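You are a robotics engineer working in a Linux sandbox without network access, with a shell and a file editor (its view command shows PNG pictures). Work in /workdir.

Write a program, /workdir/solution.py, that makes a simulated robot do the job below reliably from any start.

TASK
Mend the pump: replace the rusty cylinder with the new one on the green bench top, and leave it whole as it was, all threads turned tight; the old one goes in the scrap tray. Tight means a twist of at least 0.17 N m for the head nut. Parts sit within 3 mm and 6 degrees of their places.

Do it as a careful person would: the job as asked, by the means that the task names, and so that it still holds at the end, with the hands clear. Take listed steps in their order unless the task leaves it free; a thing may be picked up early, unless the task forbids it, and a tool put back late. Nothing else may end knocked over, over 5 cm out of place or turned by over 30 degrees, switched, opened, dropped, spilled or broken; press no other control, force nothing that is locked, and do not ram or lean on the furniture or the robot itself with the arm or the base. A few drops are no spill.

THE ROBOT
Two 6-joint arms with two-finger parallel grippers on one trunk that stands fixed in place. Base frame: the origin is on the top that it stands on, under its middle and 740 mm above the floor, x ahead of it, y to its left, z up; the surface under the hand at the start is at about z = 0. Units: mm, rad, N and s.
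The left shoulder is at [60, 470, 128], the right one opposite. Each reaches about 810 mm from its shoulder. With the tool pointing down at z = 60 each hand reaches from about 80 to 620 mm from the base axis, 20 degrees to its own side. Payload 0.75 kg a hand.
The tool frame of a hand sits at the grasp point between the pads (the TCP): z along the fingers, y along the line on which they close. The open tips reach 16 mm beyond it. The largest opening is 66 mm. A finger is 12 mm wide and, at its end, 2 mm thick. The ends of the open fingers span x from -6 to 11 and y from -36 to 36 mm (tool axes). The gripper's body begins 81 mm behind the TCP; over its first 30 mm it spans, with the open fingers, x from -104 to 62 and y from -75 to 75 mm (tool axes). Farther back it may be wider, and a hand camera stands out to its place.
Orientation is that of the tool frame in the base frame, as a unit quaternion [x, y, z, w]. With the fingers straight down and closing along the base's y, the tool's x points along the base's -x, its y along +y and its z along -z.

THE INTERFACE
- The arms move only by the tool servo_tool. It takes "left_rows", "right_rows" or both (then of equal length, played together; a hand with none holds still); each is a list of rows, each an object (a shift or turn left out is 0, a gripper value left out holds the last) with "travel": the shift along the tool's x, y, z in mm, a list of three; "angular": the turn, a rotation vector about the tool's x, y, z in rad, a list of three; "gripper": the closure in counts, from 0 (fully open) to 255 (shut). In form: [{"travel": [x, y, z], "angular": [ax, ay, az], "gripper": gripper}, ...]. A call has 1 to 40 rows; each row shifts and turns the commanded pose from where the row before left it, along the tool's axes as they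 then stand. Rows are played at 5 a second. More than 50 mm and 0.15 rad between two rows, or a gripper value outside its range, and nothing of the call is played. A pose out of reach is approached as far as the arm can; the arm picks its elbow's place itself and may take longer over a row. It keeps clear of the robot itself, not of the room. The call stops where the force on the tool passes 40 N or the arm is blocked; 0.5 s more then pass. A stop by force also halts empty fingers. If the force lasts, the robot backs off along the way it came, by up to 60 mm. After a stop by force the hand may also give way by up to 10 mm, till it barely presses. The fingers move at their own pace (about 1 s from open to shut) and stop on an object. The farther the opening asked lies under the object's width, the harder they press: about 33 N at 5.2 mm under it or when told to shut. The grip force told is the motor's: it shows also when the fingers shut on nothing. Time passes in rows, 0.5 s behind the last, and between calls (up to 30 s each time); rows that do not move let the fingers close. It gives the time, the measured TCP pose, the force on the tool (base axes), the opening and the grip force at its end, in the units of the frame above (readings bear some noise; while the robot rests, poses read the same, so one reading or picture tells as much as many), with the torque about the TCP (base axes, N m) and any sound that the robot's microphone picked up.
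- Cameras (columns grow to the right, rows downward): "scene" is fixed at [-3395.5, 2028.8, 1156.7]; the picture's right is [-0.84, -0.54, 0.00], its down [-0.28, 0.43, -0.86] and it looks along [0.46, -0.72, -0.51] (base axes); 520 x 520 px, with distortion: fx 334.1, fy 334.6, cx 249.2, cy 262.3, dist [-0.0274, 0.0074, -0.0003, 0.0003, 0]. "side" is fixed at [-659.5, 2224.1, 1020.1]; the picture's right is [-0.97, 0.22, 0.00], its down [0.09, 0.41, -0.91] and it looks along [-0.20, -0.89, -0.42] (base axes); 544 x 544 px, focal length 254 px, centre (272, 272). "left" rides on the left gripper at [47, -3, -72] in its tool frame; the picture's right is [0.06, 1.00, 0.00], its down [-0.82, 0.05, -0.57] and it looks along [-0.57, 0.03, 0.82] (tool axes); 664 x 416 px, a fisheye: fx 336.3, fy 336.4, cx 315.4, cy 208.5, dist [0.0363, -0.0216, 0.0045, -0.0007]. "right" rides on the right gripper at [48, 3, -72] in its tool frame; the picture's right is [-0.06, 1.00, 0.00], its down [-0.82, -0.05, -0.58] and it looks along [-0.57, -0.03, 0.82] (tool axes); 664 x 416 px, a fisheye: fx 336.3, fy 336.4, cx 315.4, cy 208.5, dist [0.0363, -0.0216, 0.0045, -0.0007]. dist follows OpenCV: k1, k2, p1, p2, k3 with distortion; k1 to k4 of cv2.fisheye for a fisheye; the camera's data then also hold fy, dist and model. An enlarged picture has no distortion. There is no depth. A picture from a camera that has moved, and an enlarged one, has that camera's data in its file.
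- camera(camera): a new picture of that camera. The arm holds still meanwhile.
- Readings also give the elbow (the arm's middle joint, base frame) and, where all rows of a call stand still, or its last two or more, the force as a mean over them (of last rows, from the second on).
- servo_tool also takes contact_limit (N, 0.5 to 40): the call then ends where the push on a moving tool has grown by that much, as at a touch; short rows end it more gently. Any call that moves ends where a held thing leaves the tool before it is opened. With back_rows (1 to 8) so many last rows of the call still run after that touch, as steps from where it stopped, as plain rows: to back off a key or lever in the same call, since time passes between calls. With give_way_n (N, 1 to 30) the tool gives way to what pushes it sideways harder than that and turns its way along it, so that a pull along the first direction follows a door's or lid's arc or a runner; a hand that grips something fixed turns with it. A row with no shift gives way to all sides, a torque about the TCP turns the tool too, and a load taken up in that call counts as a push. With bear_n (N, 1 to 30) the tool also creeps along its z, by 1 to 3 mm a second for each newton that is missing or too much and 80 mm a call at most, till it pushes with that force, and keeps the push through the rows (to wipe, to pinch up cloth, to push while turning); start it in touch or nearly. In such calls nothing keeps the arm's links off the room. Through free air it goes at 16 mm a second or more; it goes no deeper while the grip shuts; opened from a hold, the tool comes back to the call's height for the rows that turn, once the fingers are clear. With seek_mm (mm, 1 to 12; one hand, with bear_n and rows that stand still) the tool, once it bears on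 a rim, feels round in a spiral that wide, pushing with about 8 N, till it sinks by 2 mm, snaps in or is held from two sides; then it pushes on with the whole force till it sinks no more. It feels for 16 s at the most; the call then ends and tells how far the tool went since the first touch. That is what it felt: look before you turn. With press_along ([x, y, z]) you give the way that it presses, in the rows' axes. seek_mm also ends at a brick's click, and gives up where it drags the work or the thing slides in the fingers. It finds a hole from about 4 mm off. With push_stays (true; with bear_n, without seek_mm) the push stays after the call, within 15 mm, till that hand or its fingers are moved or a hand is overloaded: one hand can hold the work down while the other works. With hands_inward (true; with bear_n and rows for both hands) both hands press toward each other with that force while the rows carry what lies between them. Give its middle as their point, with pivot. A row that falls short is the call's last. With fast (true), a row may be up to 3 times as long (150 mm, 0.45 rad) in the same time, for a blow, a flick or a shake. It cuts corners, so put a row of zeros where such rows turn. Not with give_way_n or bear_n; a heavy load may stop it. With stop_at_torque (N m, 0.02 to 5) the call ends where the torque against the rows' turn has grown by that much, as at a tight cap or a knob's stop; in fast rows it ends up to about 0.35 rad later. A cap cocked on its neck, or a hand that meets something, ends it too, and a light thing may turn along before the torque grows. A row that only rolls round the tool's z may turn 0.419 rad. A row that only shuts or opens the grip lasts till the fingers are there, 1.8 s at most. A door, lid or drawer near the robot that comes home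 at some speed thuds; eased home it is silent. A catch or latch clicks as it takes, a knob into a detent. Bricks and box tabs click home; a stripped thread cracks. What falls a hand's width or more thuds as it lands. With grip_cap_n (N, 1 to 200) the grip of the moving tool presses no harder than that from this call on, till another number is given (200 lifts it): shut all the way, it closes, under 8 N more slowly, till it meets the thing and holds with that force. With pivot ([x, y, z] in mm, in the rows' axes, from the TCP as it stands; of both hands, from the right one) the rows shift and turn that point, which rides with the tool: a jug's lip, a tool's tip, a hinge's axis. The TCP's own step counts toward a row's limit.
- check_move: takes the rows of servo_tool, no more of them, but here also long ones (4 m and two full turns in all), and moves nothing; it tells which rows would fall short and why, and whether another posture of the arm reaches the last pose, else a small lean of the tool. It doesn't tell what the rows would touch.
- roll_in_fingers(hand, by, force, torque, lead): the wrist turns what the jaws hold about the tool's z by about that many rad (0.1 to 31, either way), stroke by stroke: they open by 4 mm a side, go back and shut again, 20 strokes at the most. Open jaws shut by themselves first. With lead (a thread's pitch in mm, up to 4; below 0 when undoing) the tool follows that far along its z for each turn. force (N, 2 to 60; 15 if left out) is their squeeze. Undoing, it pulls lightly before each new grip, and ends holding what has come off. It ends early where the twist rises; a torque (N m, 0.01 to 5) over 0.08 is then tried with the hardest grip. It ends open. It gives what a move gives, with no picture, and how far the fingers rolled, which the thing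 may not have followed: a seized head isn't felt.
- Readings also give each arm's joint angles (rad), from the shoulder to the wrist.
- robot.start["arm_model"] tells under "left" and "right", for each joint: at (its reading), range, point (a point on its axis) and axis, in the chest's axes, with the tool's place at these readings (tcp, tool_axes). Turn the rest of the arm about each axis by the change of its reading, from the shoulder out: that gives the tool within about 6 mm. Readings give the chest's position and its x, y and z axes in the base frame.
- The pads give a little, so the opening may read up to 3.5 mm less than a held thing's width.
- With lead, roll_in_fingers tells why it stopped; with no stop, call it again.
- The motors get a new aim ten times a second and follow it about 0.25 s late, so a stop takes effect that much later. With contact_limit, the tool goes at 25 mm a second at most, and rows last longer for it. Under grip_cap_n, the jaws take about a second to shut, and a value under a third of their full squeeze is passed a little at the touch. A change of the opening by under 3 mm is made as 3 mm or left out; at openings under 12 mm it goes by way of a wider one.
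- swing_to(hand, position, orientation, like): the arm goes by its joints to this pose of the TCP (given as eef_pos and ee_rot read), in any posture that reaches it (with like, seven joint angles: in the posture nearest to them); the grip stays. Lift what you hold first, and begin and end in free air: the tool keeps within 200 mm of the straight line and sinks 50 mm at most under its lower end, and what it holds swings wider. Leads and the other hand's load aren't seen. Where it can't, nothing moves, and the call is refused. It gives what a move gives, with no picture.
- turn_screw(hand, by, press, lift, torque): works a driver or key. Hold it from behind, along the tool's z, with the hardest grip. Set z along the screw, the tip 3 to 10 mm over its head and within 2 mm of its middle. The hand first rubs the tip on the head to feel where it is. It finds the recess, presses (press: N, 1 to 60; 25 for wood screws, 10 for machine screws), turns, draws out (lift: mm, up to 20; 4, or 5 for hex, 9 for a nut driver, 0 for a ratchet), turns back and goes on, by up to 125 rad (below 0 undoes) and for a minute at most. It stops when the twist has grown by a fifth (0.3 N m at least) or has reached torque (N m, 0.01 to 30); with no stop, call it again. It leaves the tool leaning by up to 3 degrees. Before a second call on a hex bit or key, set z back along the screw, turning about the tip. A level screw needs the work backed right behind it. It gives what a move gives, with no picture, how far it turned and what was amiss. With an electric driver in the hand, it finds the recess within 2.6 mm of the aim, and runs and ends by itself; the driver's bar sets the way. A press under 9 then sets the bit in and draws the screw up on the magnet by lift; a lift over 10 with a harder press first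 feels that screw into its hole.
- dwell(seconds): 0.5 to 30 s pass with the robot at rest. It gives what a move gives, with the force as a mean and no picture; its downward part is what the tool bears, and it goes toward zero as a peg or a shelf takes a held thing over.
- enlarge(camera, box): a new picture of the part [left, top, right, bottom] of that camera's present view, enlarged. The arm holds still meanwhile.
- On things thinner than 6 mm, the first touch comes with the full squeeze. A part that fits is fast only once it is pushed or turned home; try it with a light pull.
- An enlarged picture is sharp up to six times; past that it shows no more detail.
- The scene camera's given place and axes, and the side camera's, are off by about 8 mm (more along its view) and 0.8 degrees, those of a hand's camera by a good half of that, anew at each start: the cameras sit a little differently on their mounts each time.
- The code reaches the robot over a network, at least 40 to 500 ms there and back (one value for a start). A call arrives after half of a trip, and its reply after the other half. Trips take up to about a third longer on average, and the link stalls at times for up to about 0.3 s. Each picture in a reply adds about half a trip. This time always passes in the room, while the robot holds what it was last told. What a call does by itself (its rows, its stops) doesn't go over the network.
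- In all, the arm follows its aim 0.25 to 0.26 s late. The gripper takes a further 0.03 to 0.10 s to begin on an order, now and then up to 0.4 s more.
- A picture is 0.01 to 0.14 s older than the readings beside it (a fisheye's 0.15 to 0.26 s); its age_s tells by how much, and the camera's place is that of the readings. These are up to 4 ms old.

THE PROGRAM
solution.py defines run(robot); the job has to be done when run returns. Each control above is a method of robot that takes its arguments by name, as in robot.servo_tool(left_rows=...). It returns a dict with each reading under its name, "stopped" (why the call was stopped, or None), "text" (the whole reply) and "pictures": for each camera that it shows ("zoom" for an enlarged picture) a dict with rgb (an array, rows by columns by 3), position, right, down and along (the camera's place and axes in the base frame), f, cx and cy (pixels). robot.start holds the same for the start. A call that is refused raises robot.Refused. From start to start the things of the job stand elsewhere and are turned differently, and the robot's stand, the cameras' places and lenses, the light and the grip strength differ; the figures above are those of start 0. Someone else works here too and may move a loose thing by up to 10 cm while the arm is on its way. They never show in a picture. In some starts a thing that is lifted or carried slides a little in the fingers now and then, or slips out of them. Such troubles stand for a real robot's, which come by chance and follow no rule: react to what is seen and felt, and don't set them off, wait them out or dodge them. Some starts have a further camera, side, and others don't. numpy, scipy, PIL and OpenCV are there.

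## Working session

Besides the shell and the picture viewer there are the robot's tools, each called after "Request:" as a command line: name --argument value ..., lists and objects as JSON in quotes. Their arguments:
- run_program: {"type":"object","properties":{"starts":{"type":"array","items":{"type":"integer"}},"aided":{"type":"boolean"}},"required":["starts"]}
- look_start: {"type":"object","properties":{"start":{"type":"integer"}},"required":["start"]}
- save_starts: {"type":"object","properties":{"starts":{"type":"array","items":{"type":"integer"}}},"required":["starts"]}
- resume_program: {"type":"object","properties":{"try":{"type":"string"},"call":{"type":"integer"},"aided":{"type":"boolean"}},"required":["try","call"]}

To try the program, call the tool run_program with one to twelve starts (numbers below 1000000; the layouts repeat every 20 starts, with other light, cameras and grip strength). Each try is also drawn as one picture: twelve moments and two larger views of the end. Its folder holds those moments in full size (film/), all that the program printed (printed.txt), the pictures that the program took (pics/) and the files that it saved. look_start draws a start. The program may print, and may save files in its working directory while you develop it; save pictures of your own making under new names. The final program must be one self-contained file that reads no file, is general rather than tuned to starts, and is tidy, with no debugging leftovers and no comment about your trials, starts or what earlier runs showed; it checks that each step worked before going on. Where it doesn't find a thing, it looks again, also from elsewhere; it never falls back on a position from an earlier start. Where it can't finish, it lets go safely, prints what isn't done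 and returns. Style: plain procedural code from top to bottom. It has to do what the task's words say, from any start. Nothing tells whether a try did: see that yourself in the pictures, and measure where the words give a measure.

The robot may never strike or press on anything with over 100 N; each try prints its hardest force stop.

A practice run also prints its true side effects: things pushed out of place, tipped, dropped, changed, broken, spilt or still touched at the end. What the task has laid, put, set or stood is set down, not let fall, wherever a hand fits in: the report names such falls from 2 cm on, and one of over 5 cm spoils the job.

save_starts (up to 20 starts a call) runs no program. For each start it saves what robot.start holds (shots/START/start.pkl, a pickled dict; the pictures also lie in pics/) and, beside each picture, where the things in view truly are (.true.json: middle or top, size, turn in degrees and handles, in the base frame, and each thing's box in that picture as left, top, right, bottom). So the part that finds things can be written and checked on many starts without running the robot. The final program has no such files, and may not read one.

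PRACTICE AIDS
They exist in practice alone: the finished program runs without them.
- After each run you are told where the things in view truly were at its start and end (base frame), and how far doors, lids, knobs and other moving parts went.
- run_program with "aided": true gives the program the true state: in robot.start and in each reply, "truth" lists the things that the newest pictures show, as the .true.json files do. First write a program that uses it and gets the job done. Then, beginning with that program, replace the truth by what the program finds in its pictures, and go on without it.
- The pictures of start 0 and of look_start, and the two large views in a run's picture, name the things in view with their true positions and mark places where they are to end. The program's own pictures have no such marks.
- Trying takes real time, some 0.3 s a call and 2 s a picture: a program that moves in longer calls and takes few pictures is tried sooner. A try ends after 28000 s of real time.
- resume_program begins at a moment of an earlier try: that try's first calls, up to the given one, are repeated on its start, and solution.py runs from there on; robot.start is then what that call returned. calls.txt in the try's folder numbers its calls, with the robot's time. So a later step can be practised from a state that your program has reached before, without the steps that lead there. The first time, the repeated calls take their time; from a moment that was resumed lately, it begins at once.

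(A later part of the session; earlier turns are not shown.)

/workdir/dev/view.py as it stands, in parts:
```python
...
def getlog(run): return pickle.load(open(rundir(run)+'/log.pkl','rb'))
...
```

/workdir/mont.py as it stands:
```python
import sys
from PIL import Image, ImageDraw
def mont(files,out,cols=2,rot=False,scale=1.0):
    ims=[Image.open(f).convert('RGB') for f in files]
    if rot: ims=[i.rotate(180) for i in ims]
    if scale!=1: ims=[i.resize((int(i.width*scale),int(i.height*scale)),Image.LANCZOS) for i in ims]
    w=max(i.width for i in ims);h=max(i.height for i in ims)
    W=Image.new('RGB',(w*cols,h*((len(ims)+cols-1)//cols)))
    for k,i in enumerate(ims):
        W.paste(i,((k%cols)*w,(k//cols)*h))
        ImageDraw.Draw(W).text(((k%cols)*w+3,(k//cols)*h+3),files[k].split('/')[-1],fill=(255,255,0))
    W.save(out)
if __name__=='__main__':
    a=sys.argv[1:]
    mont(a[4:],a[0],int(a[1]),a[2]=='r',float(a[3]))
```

```bash
cd /workdir && sed -n '/^\[20[4-9] /p;/^\[21[0-9] /p' runs/018_start27/printed.txt | cut -c1-330; grep -n '!' runs/018_start33/printed.txt | cut -c1-400; cd dev; python3 - <<'EOF'
from view import *
for run,a,b,h in (('018_start27',214,220,'right'),('018_start33',162,168,'left')):
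  for d in getlog(run):
    if d['kind']=='call' and a<=d['call']<=b:
        r=d['reply'];print(run,d['call'],d['name'],len(d['args'].get(h+'_rows',[])),r['clock'],r[h+'_eef_pos'],r[h+'_grip_width'],r[h+'_finger_force'],{k:v for k,v in r.items() if not k.startswith(('left','right','chest','truth','clock'))})
EOF
python3 view.py 018_start33 a.png 2 0.8 39 40 ; python3 view.py 018_start27 b.png 2 0.8 50 51; cd ..; python3 mont.py v/c.png 1 n 1 v/a.png v/b.png
```

```text
[204 p47]    spot left 0.95 114 cylinder [-0.3 -0.  -0.1] [-0.  0. -0.] at [ 47.8 299.3   4.4]
[204 p47]    truth rusty cylinder [ 48 300  29] -147/0
[204 p47] CHECKPOINT bare
[204 p47]   option right 0.2 -7 -60
[204 p47]   option right 0.35 -2 -165
[204 p47]   option right 0.5 9 -60
[204 p47]   option right 0.6 22 -75
[207 p48]    locate right 0.00 0 [0. 0. 0.] [0. 0. 0.]
[207 p48]    spot right 0.90 106 cylinder [-0.5 -0.4 -2.7] [-0.   0.1  0. ] at [  -6.4 -314.3    0.6]
[209 p49]    locate right 0.00 0 [0. 0. 0.] [0. 0. 0.]
[209 p49]    spot right 0.95 107 cylinder [ 0.4 -0.  -0.4] [-0.1  0.1  0. ] at [  -6.  -314.3    0.2]
[214 p49] close in new [ 0.2 -0.2 -0.5] [ 0.2  0.  -0. ]
[215 p49] grab new 54.1 [ 0. -0.  0.] [-0.   0.1  0.1]
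[218 p50]    locate right 0.00 0 [0. 0. 0.] [0. 0. 0.]
[218 p50]    grip right 0.94 100 cylinder [ 0.2 -0.  -0.1] [ 0.1 -0.1 -0. ] at [  -5.8 -314.1   30. ] 0.6
[218 p50]    truth cylinder [  -5 -315   54] -121/0; rusty cylinder [ 48 300  29] -147/0
[219 p50]   ! servo_tool stopped in row 7 (right hand): the held thing left the tool; the commanded pose is now the measured one ['stopped in row 7 (right hand): the held thing left the tool; the commanded pose is now the measured one']
54:[166 p39]   ! servo_tool stopped in row 15 (left hand): the held thing left the tool; the commanded pose is now the measured one ['heard: thud', 'stopped in row 15 (left hand): the held thing left the tool; the commanded pose is now the measured one']
018_start27 214 servo_tool 5 465.9 [120.1, -336.7, 46.9] 65.9 0.1 {'stopped': None}
018_start27 215 servo_tool 2 467.6 [120.2, -336.3, 47.0] 54.1 33.0 {'stopped': None}
018_start27 216 servo_tool 6 469.4 [120.4, -334.4, 52.3] 54.1 32.9 {'stopped': None}
018_start27 217 servo_tool 8 471.6 [120.1, -336.6, 76.2] 54.1 32.8 {'stopped': None}Traceback (most recent call last):
  File "<stdin>", line 5, in <module>
KeyError: 'clock'
```

View /workdir/v/c.png

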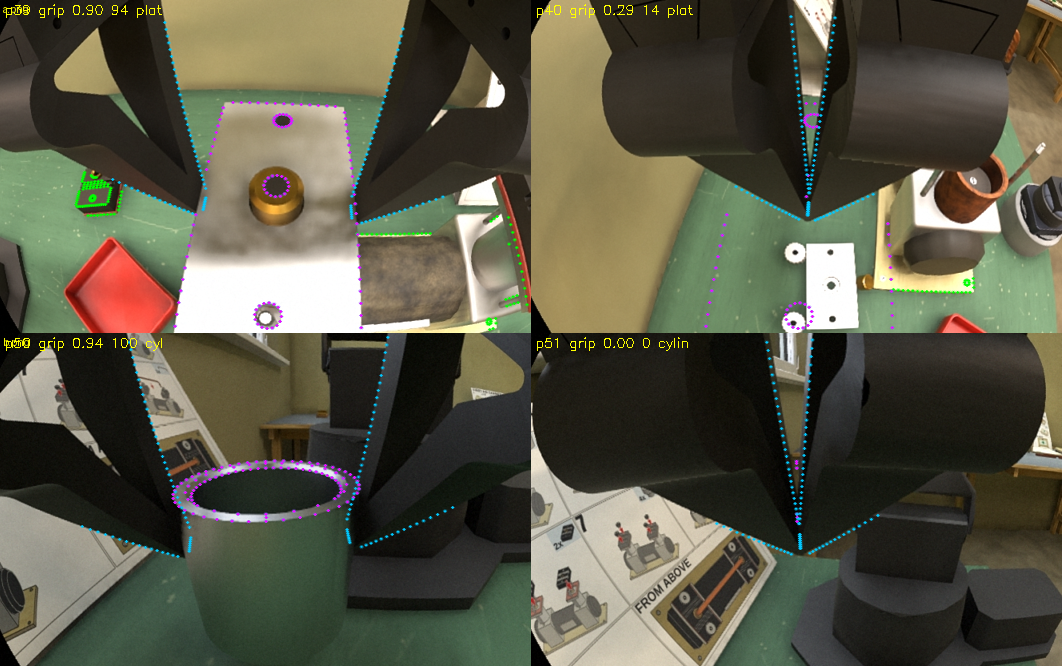

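```bash
cd /workdir && python3 - <<'EOF'
import glob,re,numpy as np
for d in sorted(glob.glob('runs/01[78]*')):
    out=[];first=True
    for l in open(d+'/printed.txt'):
        w=l.split()
        if ' grab ' in l: first=True
        if ' grip ' in l and w[2]=='grip':
            v=[np.array(x.split(),float) for x in re.findall(r'\[([-\d\. ]+)\]',l)]
            if w[6]!='pipe' and (np.abs(v[0]).max()>1.3 or np.abs(v[1]).max()>1.2 or float(w[4])<0.45): out.append(f"{w[0][1:]}{'F' if first else ''}:{w[6]} {w[4]} {v[0]} {v[1]}")
            first=False
        if 'left the tool' in l: out.append(w[0][1:]+':OUT')
    print(d[5:],'; '.join(out[:7]))
EOF
grep -v "truth\|locate" runs/018_start27/printed.txt | sed -n '9,75p' | grep "grip\|press\|grab" | cut -c1-130 | head -40
```

```text
017_start22 77F:nut 0.62 [-0.1  0.1  1.8] [-0.2  0.1  0. ]
017_start23 
017_start24 81F:nut 0.73 [-0.3 -0.1  1.5] [ 0.1  0.1 -0. ]; 182F:cylinder 0.57 [ 1.9 -0.  -0.6] [ 0.1  1.7 -0. ]
017_start25 369:nut 0.68 [-1.8  0.1  1.4] [-0.2 -2.8 -0. ]
018_start26 284F:nut 0.54 [ 0.6  0.1 -1.9] [ 0.1 -0.4 -0. ]; 287:nut 0.61 [-2.  -0.   1.5] [-0.  -2.8 -0. ]; 379:nut 0.66 [-2.   0.2  1.3] [ 0.  -3.2 -0. ]
018_start27 96F:nut 0.61 [0.3 0.1 1.6] [ 0.  0. -0.]; 98:nut 0.79 [-0.9  0.   1.4] [ 0.1  0.4 -0. ]; 133F:nut 0.75 [-0.4  0.1  1.4] [-0.   0.3 -0. ]; 219:OUT; 220:cylinder 0.00 [0. 0. 0.] [0. 0. 0.]; 222:cylinder 0.00 [0. 0. 0.] [0. 0. 0.]; 225:cylinder 0.00 [0. 0. 0.] [0. 0. 0.]
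018_start28 84F:nut 0.79 [-1.1  0.1  1.6] [-0.1 -0.1  0. ]; 86:nut 0.61 [-0.6 -0.1  1.7] [-0.1  0.7 -0. ]; 122F:nut 0.68 [-0.8  0.   1.4] [-0.1  0.2  0. ]
018_start29 79F:nut 0.71 [-0.8 -0.1  2.1] [-0.1 -0.1 -0. ]
018_start30 
018_start31 
018_start32 82F:nut 0.71 [-0.1  0.   1.4] [ 0.   0.5 -0. ]
018_start33 83F:nut 0.70 [-1.   0.   2.7] [0.1 0.7 0. ]; 166:OUT; 167:plate 0.29 [0. 0. 0.] [0. 0. 0.]
[41 p16] grab pipe 8.6 [0.  0.2 0.6] [ 0.1  0.1 -0.3]
[44 p17]    grip right 0.78 42 pipe [-0.  -0.  -0.4] [-0.1 -0.4 -0.1] at [ -0.3  -1.3 264.4] 0.5
[47 p18]    grip right 0.89 49 pipe [-0.3 -0.  -0.3] [0.5 0.8 0.1] at [  0.1 -95.3 223.3] 0.7
[48 p18]    press [-0.9 -1.   0.7] [0.6 0.1 0. ] F [-0.1  2.1  4.2] slack [-1 11 -2 -2  1 -1] open 8.6
[79 p22] grab ('nut', 1, -1) 23.7 [-2.2  0.4  0.8] [ 0.  -0.1 -0.2]
[92 p23] grab ('nut', 1, -1) 23.0 [-0.6 -0.   0. ] [-0.   0.2  0. ]
[96 p24]    grip left 0.61 34 nut [0.3 0.1 1.6] [ 0.  0. -0.] at [-39.7  97.4 222.5] 0.4
[98 p25]    grip left 0.79 44 nut [-0.9  0.   1.4] [ 0.1  0.4 -0. ] at [-108.8  246.4   37.8] 0.4
[100 p25]    press [ 0.3  0.1 -1.2] [-0. -0. -0.] F [-0.1  0.8  2.3] slack [ 0  3  0  1 -3  0] open 23.0
[101 p25]    press [-0.2  0.2 -1.6] [-0.1  0.2 -0. ] F [ 0.3  3.9 14.5] slack [  1  12   2  -4 -12   4] open 23.0
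[129 p29] grab ('nut', 1, 1) 23.0 [-0.1  0.4 -0.6] [0.1 0.  0. ]
[133 p30]    grip left 0.75 42 nut [-0.4  0.1  1.4] [-0.   0.3 -0. ] at [ 39.2  95.5 219.9] 0.3
[135 p31]    grip left 0.79 44 nut [-0.2  0.1  0.4] [-0.1  0.1 -0. ] at [160.1  98.8  35.1] 0.3
[137 p31]    press [-0.3 -1.  -1.8] [0.  0.1 0.1] F [ 1.4 -0.9  1.8] slack [-1 -2  5 -1 -4 -2] open 23.0
[138 p31]    press [-0.  -1.4 -1.9] [-0.3 -0.  -0. ] F [ 0.6 -2.5  7.1] slack [ 0  5  4 -3 -4  2] open 23.0
[152 p34] grab ('lid', 1) 57.9 [ 0.1 -0.6  0.3] [-0.2 -0.   0.1]
[155 p35]    grip left 0.91 155 lid [0.6 0.  0.1] [ 0.   0.1 -0.1] at [ -0.2  95.2 204.2] 0.6
[157 p36]    grip left 0.93 156 lid [-0.1  0.   0. ] [-0.1 -0.  -0. ] at [188.1 203.6  36. ] 1.0
[159 p36]    press [-0.7 -1.4  1.1] [-0.3  0.1 -0.8] F [-1.1  2.   5.4] slack [-1  6  4 -5 -7 16] open 57.9
[171 p39] grab ('plate', 1) 55.4 [ 0.5 -0.3  0. ] [-0.1 -0.1 -0. ]
[174 p40]    grip left 0.83 80 plate [ 0.4  0.2 -0.4] [ 0.4 -0.2 -0. ] at [ -1.2  94.2 202.8] 0.3
[176 p41]    grip left 0.92 91 plate [-0.2  0.1  0.2] [-0.1 -0.1 -0. ] at [188.2 369.   35.3] 1.2
[178 p41]    press [-0.8 -1.1 -0.6] [-0.   0.4 -0.1] F [-2.8  1.7  6.4] slack [ -3   2   5  -4 -12   2] open 55.4
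[179 p41]    press [-0.1 -1.4 -1.2] [-0.2 -0.  -0.1] F [-3.6  2.7 12.1] slack [ -3  10   5  -5 -13   2] open 55.4
[193 p44] grab ('cylinder', 1) 54.7 [-0.1  0.4 -0. ] [ 0.1  0.  -0. ]
[196 p45]    grip left 0.87 104 cylinder [ 0.4 -0.  -0.4] [ 0.   0.1 -0. ] at [ -0.2  97.4 204.5] 0.3
[198 p46]    grip left 0.93 112 cylinder [-0. -0. -0.] [0.  0.1 0. ] at [ 46.7 296.8  41.1] 1.0
[200 p46]    press [ 0.3 -0.6  0.5] [-0.3  0.1  0.1] F [-0.9  0.8  3. ] slack [ 3  6  5 -4 -8  4] open 54.7
[215 p49] grab new 54.1 [ 0. -0.  0.] [-0.   0.1  0.1]
[218 p50]    grip right 0.94 100 cylinder [ 0.2 -0.  -0.1] [ 0.1 -0.1 -0. ] at [  -5.8 -314.1   30. ] 0.6
[220 p51]    grip right 0.00 0 cylinder [0. 0. 0.] [0. 0. 0.] at [  -6.1 -314.3  154.8] 0.7
[222 p52]    grip right 0.00 0 cylinder [0. 0. 0.] [0. 0. 0.] at [  -0.9 -107.9  158.6] 4.5
[225 p53]    grip right 0.00 0 cylinder [0. 0. 0.] [0. 0. 0.] at [  -1.3 -109.7  158.8] 8.4
[227 p54]    grip right 0.00 0 cylinder [0. 0. 0.] [0. 0. 0.] at [  -1.7 -110.4  159.4] 9.7
```

```bash
cd /workdir && ls -la . src dev && wc -l src/*.py dev/*.py && cat build.sh && cat src/a_geom.py src/b_shapes.py
```

```text
.:
total 120
drwxr-xr-x 10 agent agent  4096 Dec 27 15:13 .
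drwxr-xr-x 22 root  root   4096 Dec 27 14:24 ..
drwxr-xr-x  2 agent agent  4096 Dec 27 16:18 __pycache__
-rwxr-xr-x  1 agent agent   144 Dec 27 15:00 build.sh
drwxr-xr-x  2 agent agent  4096 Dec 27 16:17 dev
-rwxr-xr-x  1 agent agent   173 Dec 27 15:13 last.sh
-rw-r--r--  1 agent agent   703 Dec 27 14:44 mont.py
drwxr-xr-x  2 agent agent  4096 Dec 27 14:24 pics
drwxr-xr-x 30 agent agent  4096 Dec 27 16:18 runs
drwxr-xr-x 22 agent agent  4096 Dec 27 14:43 shots
-rw-r--r--  1 agent agent 64135 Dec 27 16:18 solution.py
drwxr-xr-x  2 agent agent  4096 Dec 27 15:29 src
drwxr-xr-x  3 agent agent  4096 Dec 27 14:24 start0
-rw-r--r--  1 agent agent   561 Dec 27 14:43 tools_list.py
drwxr-xr-x  2 agent agent  4096 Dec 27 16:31 v

dev:
total 315900
drwxr-xr-x  2 agent agent      4096 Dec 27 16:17 .
drwxr-xr-x 10 agent agent      4096 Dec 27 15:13 ..
-rw-r--r--  1 agent agent       847 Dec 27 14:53 G.pkl
-rw-r--r--  1 agent agent       666 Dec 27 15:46 c1.py
-rw-r--r--  1 agent agent       796 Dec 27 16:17 c2.py
-rw-r--r--  1 agent agent      1856 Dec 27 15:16 common.py
-rw-r--r--  1 agent agent      4706 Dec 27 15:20 cur.py
-rw-r--r--  1 agent agent       543 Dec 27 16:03 drift.py
-rw-r--r--  1 agent agent      1451 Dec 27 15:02 e1.py
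-rw-r--r--  1 agent agent      1325 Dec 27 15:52 e10.py
-rw-r--r--  1 agent agent       337 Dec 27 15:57 e11.py
-rw-r--r--  1 agent agent      1647 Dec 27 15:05 e2.py
-rw-r--r--  1 agent agent      2016 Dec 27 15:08 e3.py
-rw-r--r--  1 agent agent      1268 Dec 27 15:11 e4.py
-rw-r--r--  1 agent agent       984 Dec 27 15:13 e5.py
-rw-r--r--  1 agent agent      2169 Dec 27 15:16 e6.py
-rw-r--r--  1 agent agent      2850 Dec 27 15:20 e7.py
-rw-r--r--  1 agent agent       454 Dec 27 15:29 e8.py
-rw-r--r--  1 agent agent       541 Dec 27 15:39 e9.py
-rw-r--r--  1 agent agent      6442 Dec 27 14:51 edge0.py
-rw-r--r--  1 agent agent         1 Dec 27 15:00 empty.py
-rw-r--r--  1 agent agent       339 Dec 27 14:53 f1.py
-rw-r--r--  1 agent agent       548 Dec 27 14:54 f2.py
-rw-r--r--  1 agent agent      1804 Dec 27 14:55 f3.py
-rw-r--r--  1 agent agent       837 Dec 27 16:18 full.py
-rw-r--r--  1 agent agent       426 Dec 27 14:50 g1.py
-rw-r--r--  1 agent agent      1218 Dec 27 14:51 g2.py
-rw-r--r--  1 agent agent 323246729 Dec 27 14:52 g3.pkl
-rw-r--r--  1 agent agent       557 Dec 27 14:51 g3.py
-rw-r--r--  1 agent agent      1523 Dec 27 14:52 g4.py
-rw-r--r--  1 agent agent     43946 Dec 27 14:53 g5.pkl
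-rw-r--r--  1 agent agent       682 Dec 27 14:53 g5.py
-rw-r--r--  1 agent agent      1614 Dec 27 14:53 g6.py
-rw-r--r--  1 agent agent      1157 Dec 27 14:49 k1.py
-rw-r--r--  1 agent agent       806 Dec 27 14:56 k2.py
-rw-r--r--  1 agent agent      1564 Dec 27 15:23 m1.py
-rw-r--r--  1 agent agent      2001 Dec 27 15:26 m2.py
-rw-r--r--  1 agent agent      2021 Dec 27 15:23 meas.py
-rw-r--r--  1 agent agent      1224 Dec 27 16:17 odd.py
-rw-r--r--  1 agent agent       291 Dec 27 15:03 p1.py
-rw-r--r--  1 agent agent      1273 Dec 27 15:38 r1.py
-rw-r--r--  1 agent agent      1028 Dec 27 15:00 t1.py
-rw-r--r--  1 agent agent       945 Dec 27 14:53 util.py
-rw-r--r--  1 agent agent      3066 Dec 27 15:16 view.py
-rw-r--r--  1 agent agent      2586 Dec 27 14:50 vis0.py

src:
total 84
drwxr-xr-x  2 agent agent  4096 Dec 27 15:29 .
drwxr-xr-x 10 agent agent  4096 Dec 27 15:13 ..
-rw-r--r--  1 agent agent  2196 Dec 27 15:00 a_geom.py
-rw-r--r--  1 agent agent  6097 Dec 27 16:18 b_shapes.py
-rw-r--r--  1 agent agent  9283 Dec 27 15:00 c_vision.py
-rw-r--r--  1 agent agent  9287 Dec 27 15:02 d_arm.py
-rw-r--r--  1 agent agent  6734 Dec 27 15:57 e_look.py
-rw-r--r--  1 agent agent  7710 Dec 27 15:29 f_survey.py
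-rw-r--r--  1 agent agent  6285 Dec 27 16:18 g_handle.py
-rw-r--r--  1 agent agent 11821 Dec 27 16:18 h_steps.py
-rw-r--r--  1 agent agent  3885 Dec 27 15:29 y_dev.py
    80 src/a_geom.py
   126 src/b_shapes.py
   183 src/c_vision.py
   203 src/d_arm.py
   142 src/e_look.py
   155 src/f_survey.py
   156 src/g_handle.py
   281 src/h_steps.py
    98 src/y_dev.py
    13 dev/c1.py
    13 dev/c2.py
    61 dev/common.py
   114 dev/cur.py
     8 dev/drift.py
    32 dev/e1.py
    31 dev/e10.py
     9 dev/e11.py
    42 dev/e2.py
    48 dev/e3.py
    28 dev/e4.py
    23 dev/e5.py
    46 dev/e6.py
    53 dev/e7.py
    11 dev/e8.py
    12 dev/e9.py
   107 dev/edge0.py
     1 dev/empty.py
     7 dev/f1.py
     9 dev/f2.py
    30 dev/f3.py
    19 dev/full.py
     7 dev/g1.py
    15 dev/g2.py
    12 dev/g3.py
    28 dev/g4.py
    11 dev/g5.py
    31 dev/g6.py
    25 dev/k1.py
    18 dev/k2.py
    25 dev/m1.py
    29 dev/m2.py
    32 dev/meas.py
    23 dev/odd.py
     8 dev/p1.py
    28 dev/r1.py
    21 dev/t1.py
    19 dev/util.py
    53 dev/view.py
    48 dev/vis0.py
  2574 total
#!/bin/bash
# usage: build.sh experiment.py
cd /workdir
cat src/[a-h]_*.py "$1" src/y_dev.py > solution.py && python3 -m py_compile solution.py
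"""Replace the rusty cylinder of a twin-head compressor pump with the new one.

All places are in the pump's frame: the origin is on the bench under its middle, x runs along a head's studs, y from
head to head and z up. Units are mm, rad and N. The arms' readings are only rough, so the true pose of a hand comes
from fitting the edges of the pump's known shape to the pictures of that hand's camera.
"""
import cv2
import numpy as np
from scipy.optimize import least_squares
from scipy.spatial import ConvexHull
from scipy.spatial.transform import Rotation

inv = np.linalg.inv
norm = np.linalg.norm


class Trouble(Exception):
    """A step could not be finished."""


# ---------------------------------------------------------------- poses

def pose_of(place=(0, 0, 0), turn=(0, 0, 0)):
    pose = np.eye(4)
    pose[:3, :3] = cv2.Rodrigues(np.array(turn, float))[0]
    pose[:3, 3] = place
    return pose


def nudge(step):
    return pose_of(step[:3], step[3:])


def shifted(pose, x=0, y=0, z=0):
    return pose_of((x, y, z)) @ pose


def stepped(pose, step):
    """The pose shifted and turned about its own origin, in the outer axes."""
    new = pose_of(turn=step[3:]) @ pose
    new[:3, 3] = pose[:3, 3] + step[:3]
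    return new


def gap(start, end):
    """The step that takes one pose to the other."""
    turn = Rotation.from_matrix(end[:3, :3] @ start[:3, :3].T).as_rotvec()
    return np.r_[end[:3, 3] - start[:3, 3], turn]


def carry(pose, points):
    return points @ pose[:3, :3].T + pose[:3, 3]


def yaw_of(pose):
    return np.arctan2(-pose[0, 1], pose[1, 1])


def tilt_of(pose):
    return np.arccos(np.clip(pose[2, 2], -1, 1))


def upright(place, yaw=0):
    return pose_of(place, (0, 0, yaw))


def hand_at(place, yaw=0, lean=0):
    """A tool that points down, with its camera looking towards yaw; a lean raises the camera's view."""
    return upright(place, yaw) @ pose_of(turn=(0, np.pi - lean, 0))


def grid(*axes):
    """All steps made of the given values of x, y, z and the three turns."""
    return np.stack(np.meshgrid(*axes, indexing="ij"), -1).reshape(-1, 6).astype(float)


def span(half, step):
    return np.arange(-half, half + step / 2, step)


# ---------------------------------------------------------------- shapes
# A thing has edges (points with tangents), rods (round bars, seen by their outline) and convex solids that hide.

HEAD_Y, STUD_X, STUD_TOP, PISTON_TOP = 95, 39, 194, 133
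CYLINDER_Z, PLATE_Z, LID_Z, NUT_Z, PORT_TOP, PIPE_Z = 100, 150, 158, 184, 189, 224
NUT_H, THREAD, PITCH, LEG = 20, 6.3, 1.0, 48
TIP = 16


def line(start, end, count):
    start, end = np.array(start, float), np.array(end, float)
    points = np.linspace(start, end, count + 2)[1:-1]
    return np.c_[points, np.tile((end - start) / norm(end - start), (count, 1))]


def ring(x, y, z, radius, count):
    angle = np.arange(count) * 2 * np.pi / count
    cos, sin = np.cos(angle), np.sin(angle)
    return np.c_[x + radius * cos, y + radius * sin, z + 0 * cos, -sin, cos, 0 * cos]


def oblong(x, y, z, spacing):
    corners = [(-x, -y, z), (x, -y, z), (x, y, z), (-x, y, z)]
    return [line(a, b, int(norm(np.subtract(a, b)) / spacing)) for a, b in zip(corners, corners[1:] + corners[:1])]


def hull(points):
    return np.unique(ConvexHull(points).equations.round(5), axis=0)


def block(xs, ys, zs):
    return hull([(x, y, z) for x in xs for y in ys for z in zs])


def post(x, y, radius, zs):
    return hull(np.vstack([ring(x, y, z, radius, 16)[:, :3] for z in zs]))


def thing(edges=(), solids=(), rods=(), pose=np.eye(4), **facts):
    """Facts of a loose part: the width and the height at which it is pinched, and the radius that it covers."""
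    edges = np.vstack([np.zeros((0, 6)), *edges])
    return {"edges": edges, "solids": list(solids), "rods": list(rods), "pose": pose, "fixed": False, **facts}


def pump_body():
    edges = oblong(65.1, 170.1, 8, 6) + [ring(x, y, 8.5, 3.5, 8) for x in (-55, 55) for y in (-158, 158)]
    motor = np.vstack([ring(0, 52, y, 45, 16)[:, [0, 2, 1]] for y in (-160, 160)])
    solids = [block((-65, 65), (-170, 170), (0, 8)), hull(motor), block((-50, -40), (-40, 40), (30, 72))]
    rods = []
    for y in (-HEAD_Y, HEAD_Y):
        edges += [ring(0, y, PISTON_TOP, 19.5, 28), ring(0, y, 128.2, 22, 28), ring(0, y, 133.3, 3.55, 12)]
        solids += [block((-48, 48), (y - 34, y + 34), (8, CYLINDER_Z)), post(0, y, 20, (116, 132))]
        for x in (-STUD_X, STUD_X):
            edges.append(ring(x, y, STUD_TOP + 0.2, 2, 16))
            solids.append(post(x, y, 2.9, (CYLINDER_Z, STUD_TOP - 0.5)))
            rods.append(((x, y, CYLINDER_Z + 3), (x, y, STUD_TOP), 2.95, 18))
    return thing(edges, solids, rods)


def cylinder_shape(pose):
    edges = [ring(0, 0, 50, 27.55, 48), ring(0, 0, 50, 23.95, 24), ring(0, 0, 48.5, 22.45, 48)]
    wall = np.stack([ring(0, 0, z, radius, 12)[:, :3] for z in (45, 50.2) for radius in (24.2, 27.5)], 1)
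    solids = [post(0, 0, 27.5, (0, 48.4)), *(hull(np.vstack(pair)) for pair in zip(wall, np.roll(wall, 1, 0)))]
    return thing(edges, solids, [], pose, kind="cylinder", width=54.6, pinch=30, radius=28)


def plate_shape(pose):
    """The valve plate with the valve in its pocket."""
    edges = oblong(50, 27.95, 8, 4) + [ring(x, 0, z, 3.95, 16) for x, z in ((-STUD_X, 8), (STUD_X, 8), (0, 18.2))]
    solids = [block((-50, 50), (-28, 28), (0, 8)), post(0, 0, 8.5, (8, 17))]
    return thing(edges, solids, [], pose, kind="plate", width=55.5, pinch=3, radius=58)


def lid_shape(pose):
    """The gasket with the cover on it; the gasket is the wider, so a grip on it lifts both."""
    edges = [ring(0, 0, 31.2, 9.6, 24), *oblong(51.15, 29.2, 0, 6)]
    for side in (-1, 1):
        edges += [line((side * 50, -28, 26), (side * 50, 28, 26), 16), ring(side * STUD_X, 0, 26, 4, 16)]
        for a, b in ((-50, -22.6), (-12.6, 12.6), (22.6, 50)):
            edges.append(line((a, side * 27.95, 26), (b, side * 27.95, 26), 7))
        for x in (12.55, 15.65, 19.55, 22.65):
            edges.append(line((side * x, -28, 26), (side * x, 28, 26), 8))
    solids = [block((-50, 50), (-28, 28), (0, 26)), block((-51.2, 51.2), (-29.2, 29.2), (-0.5, 4)),
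              post(0, 0, 9.5, (26, 31))]
    return thing(edges, solids, [], pose, kind="lid", width=57.9, pinch=0, radius=59)


def nut_shape(pose):
    edges = [ring(0, 0, NUT_H + 0.2, 11.8, 36), ring(0, 0, NUT_H + 0.2, 3.1, 20)]
    solids = [post(0, 0, 12.3, (10, NUT_H)), post(0, 0, 7.5, (0, 10))]
    return thing(edges, solids, [], pose, kind="nut", width=22.6, pinch=5, radius=13)


def pipe_shape(pose):
    """The origin is in the middle of the bar, which runs along x; the legs point down."""
    bend = 15
    rods = [((bend - HEAD_Y, 0, 0), (HEAD_Y - bend, 0, 0), 5, 36)]
    edges, solids = [], [hull(np.vstack([ring(0, 0, x, 5.1, 16)[:, [2, 0, 1]] for x in (-88, 88)]))]
    for side in (-1, 1):
        arc = [(side * (HEAD_Y - bend + bend * np.sin(a)), 0, bend * (np.cos(a) - 1)) for a in np.arange(5) * np.pi / 8]
        rods += [(start, end, 5, 2) for start, end in zip(arc, arc[1:])]
        rods.append((arc[-1], (side * HEAD_Y, 0, -LEG), 5, 12))
        edges.append(ring(side * HEAD_Y, 0, -LEG, 5, 12))
        solids.append(post(side * HEAD_Y, 0, 5.1, (-LEG - 0.5, -8)))
    return thing(edges, solids, rods, pose, kind="pipe", width=7.7, pinch=-10, radius=105)


def tray_shape(pose):
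    return thing([], [block((-60, 60), (-50, 50), (0, 25))], [], pose, kind="tray", radius=78)


def finger_shape(opening, pose):
    edges, solids = [], []
    for side in (-1, 1):
        flip = np.array([1, side, 1])
        out = np.array([0, opening / 2, 0])
        for a, b, count in (((7, -0.1, TIP), (0.5, -0.1, TIP), 8), ((-1.17, -0.1, TIP), (-23.1, 6.07, -45), 30),
                            ((8.65, 2, TIP), (16, 17.53, -20), 16)):
            edges.append(line((a + out) * flip, (b + out) * flip, count))
        blade = [(9.7, -0.8, 17), (-2.2, -0.8, 17), (9.7, 3, 17), (-2.2, 3, 17),
                 (22.5, 5.4, -45), (-24.5, 5.4, -45), (22.5, 30, -45), (-24.5, 30, -45)]
        solids.append(hull((blade + out) * flip))
        solids.append(block((-25, 33), (side * (opening / 2 + 4.5), side * (opening / 2 + 45)), (-80, -42)))
    return thing(edges, solids, pose=pose)
```

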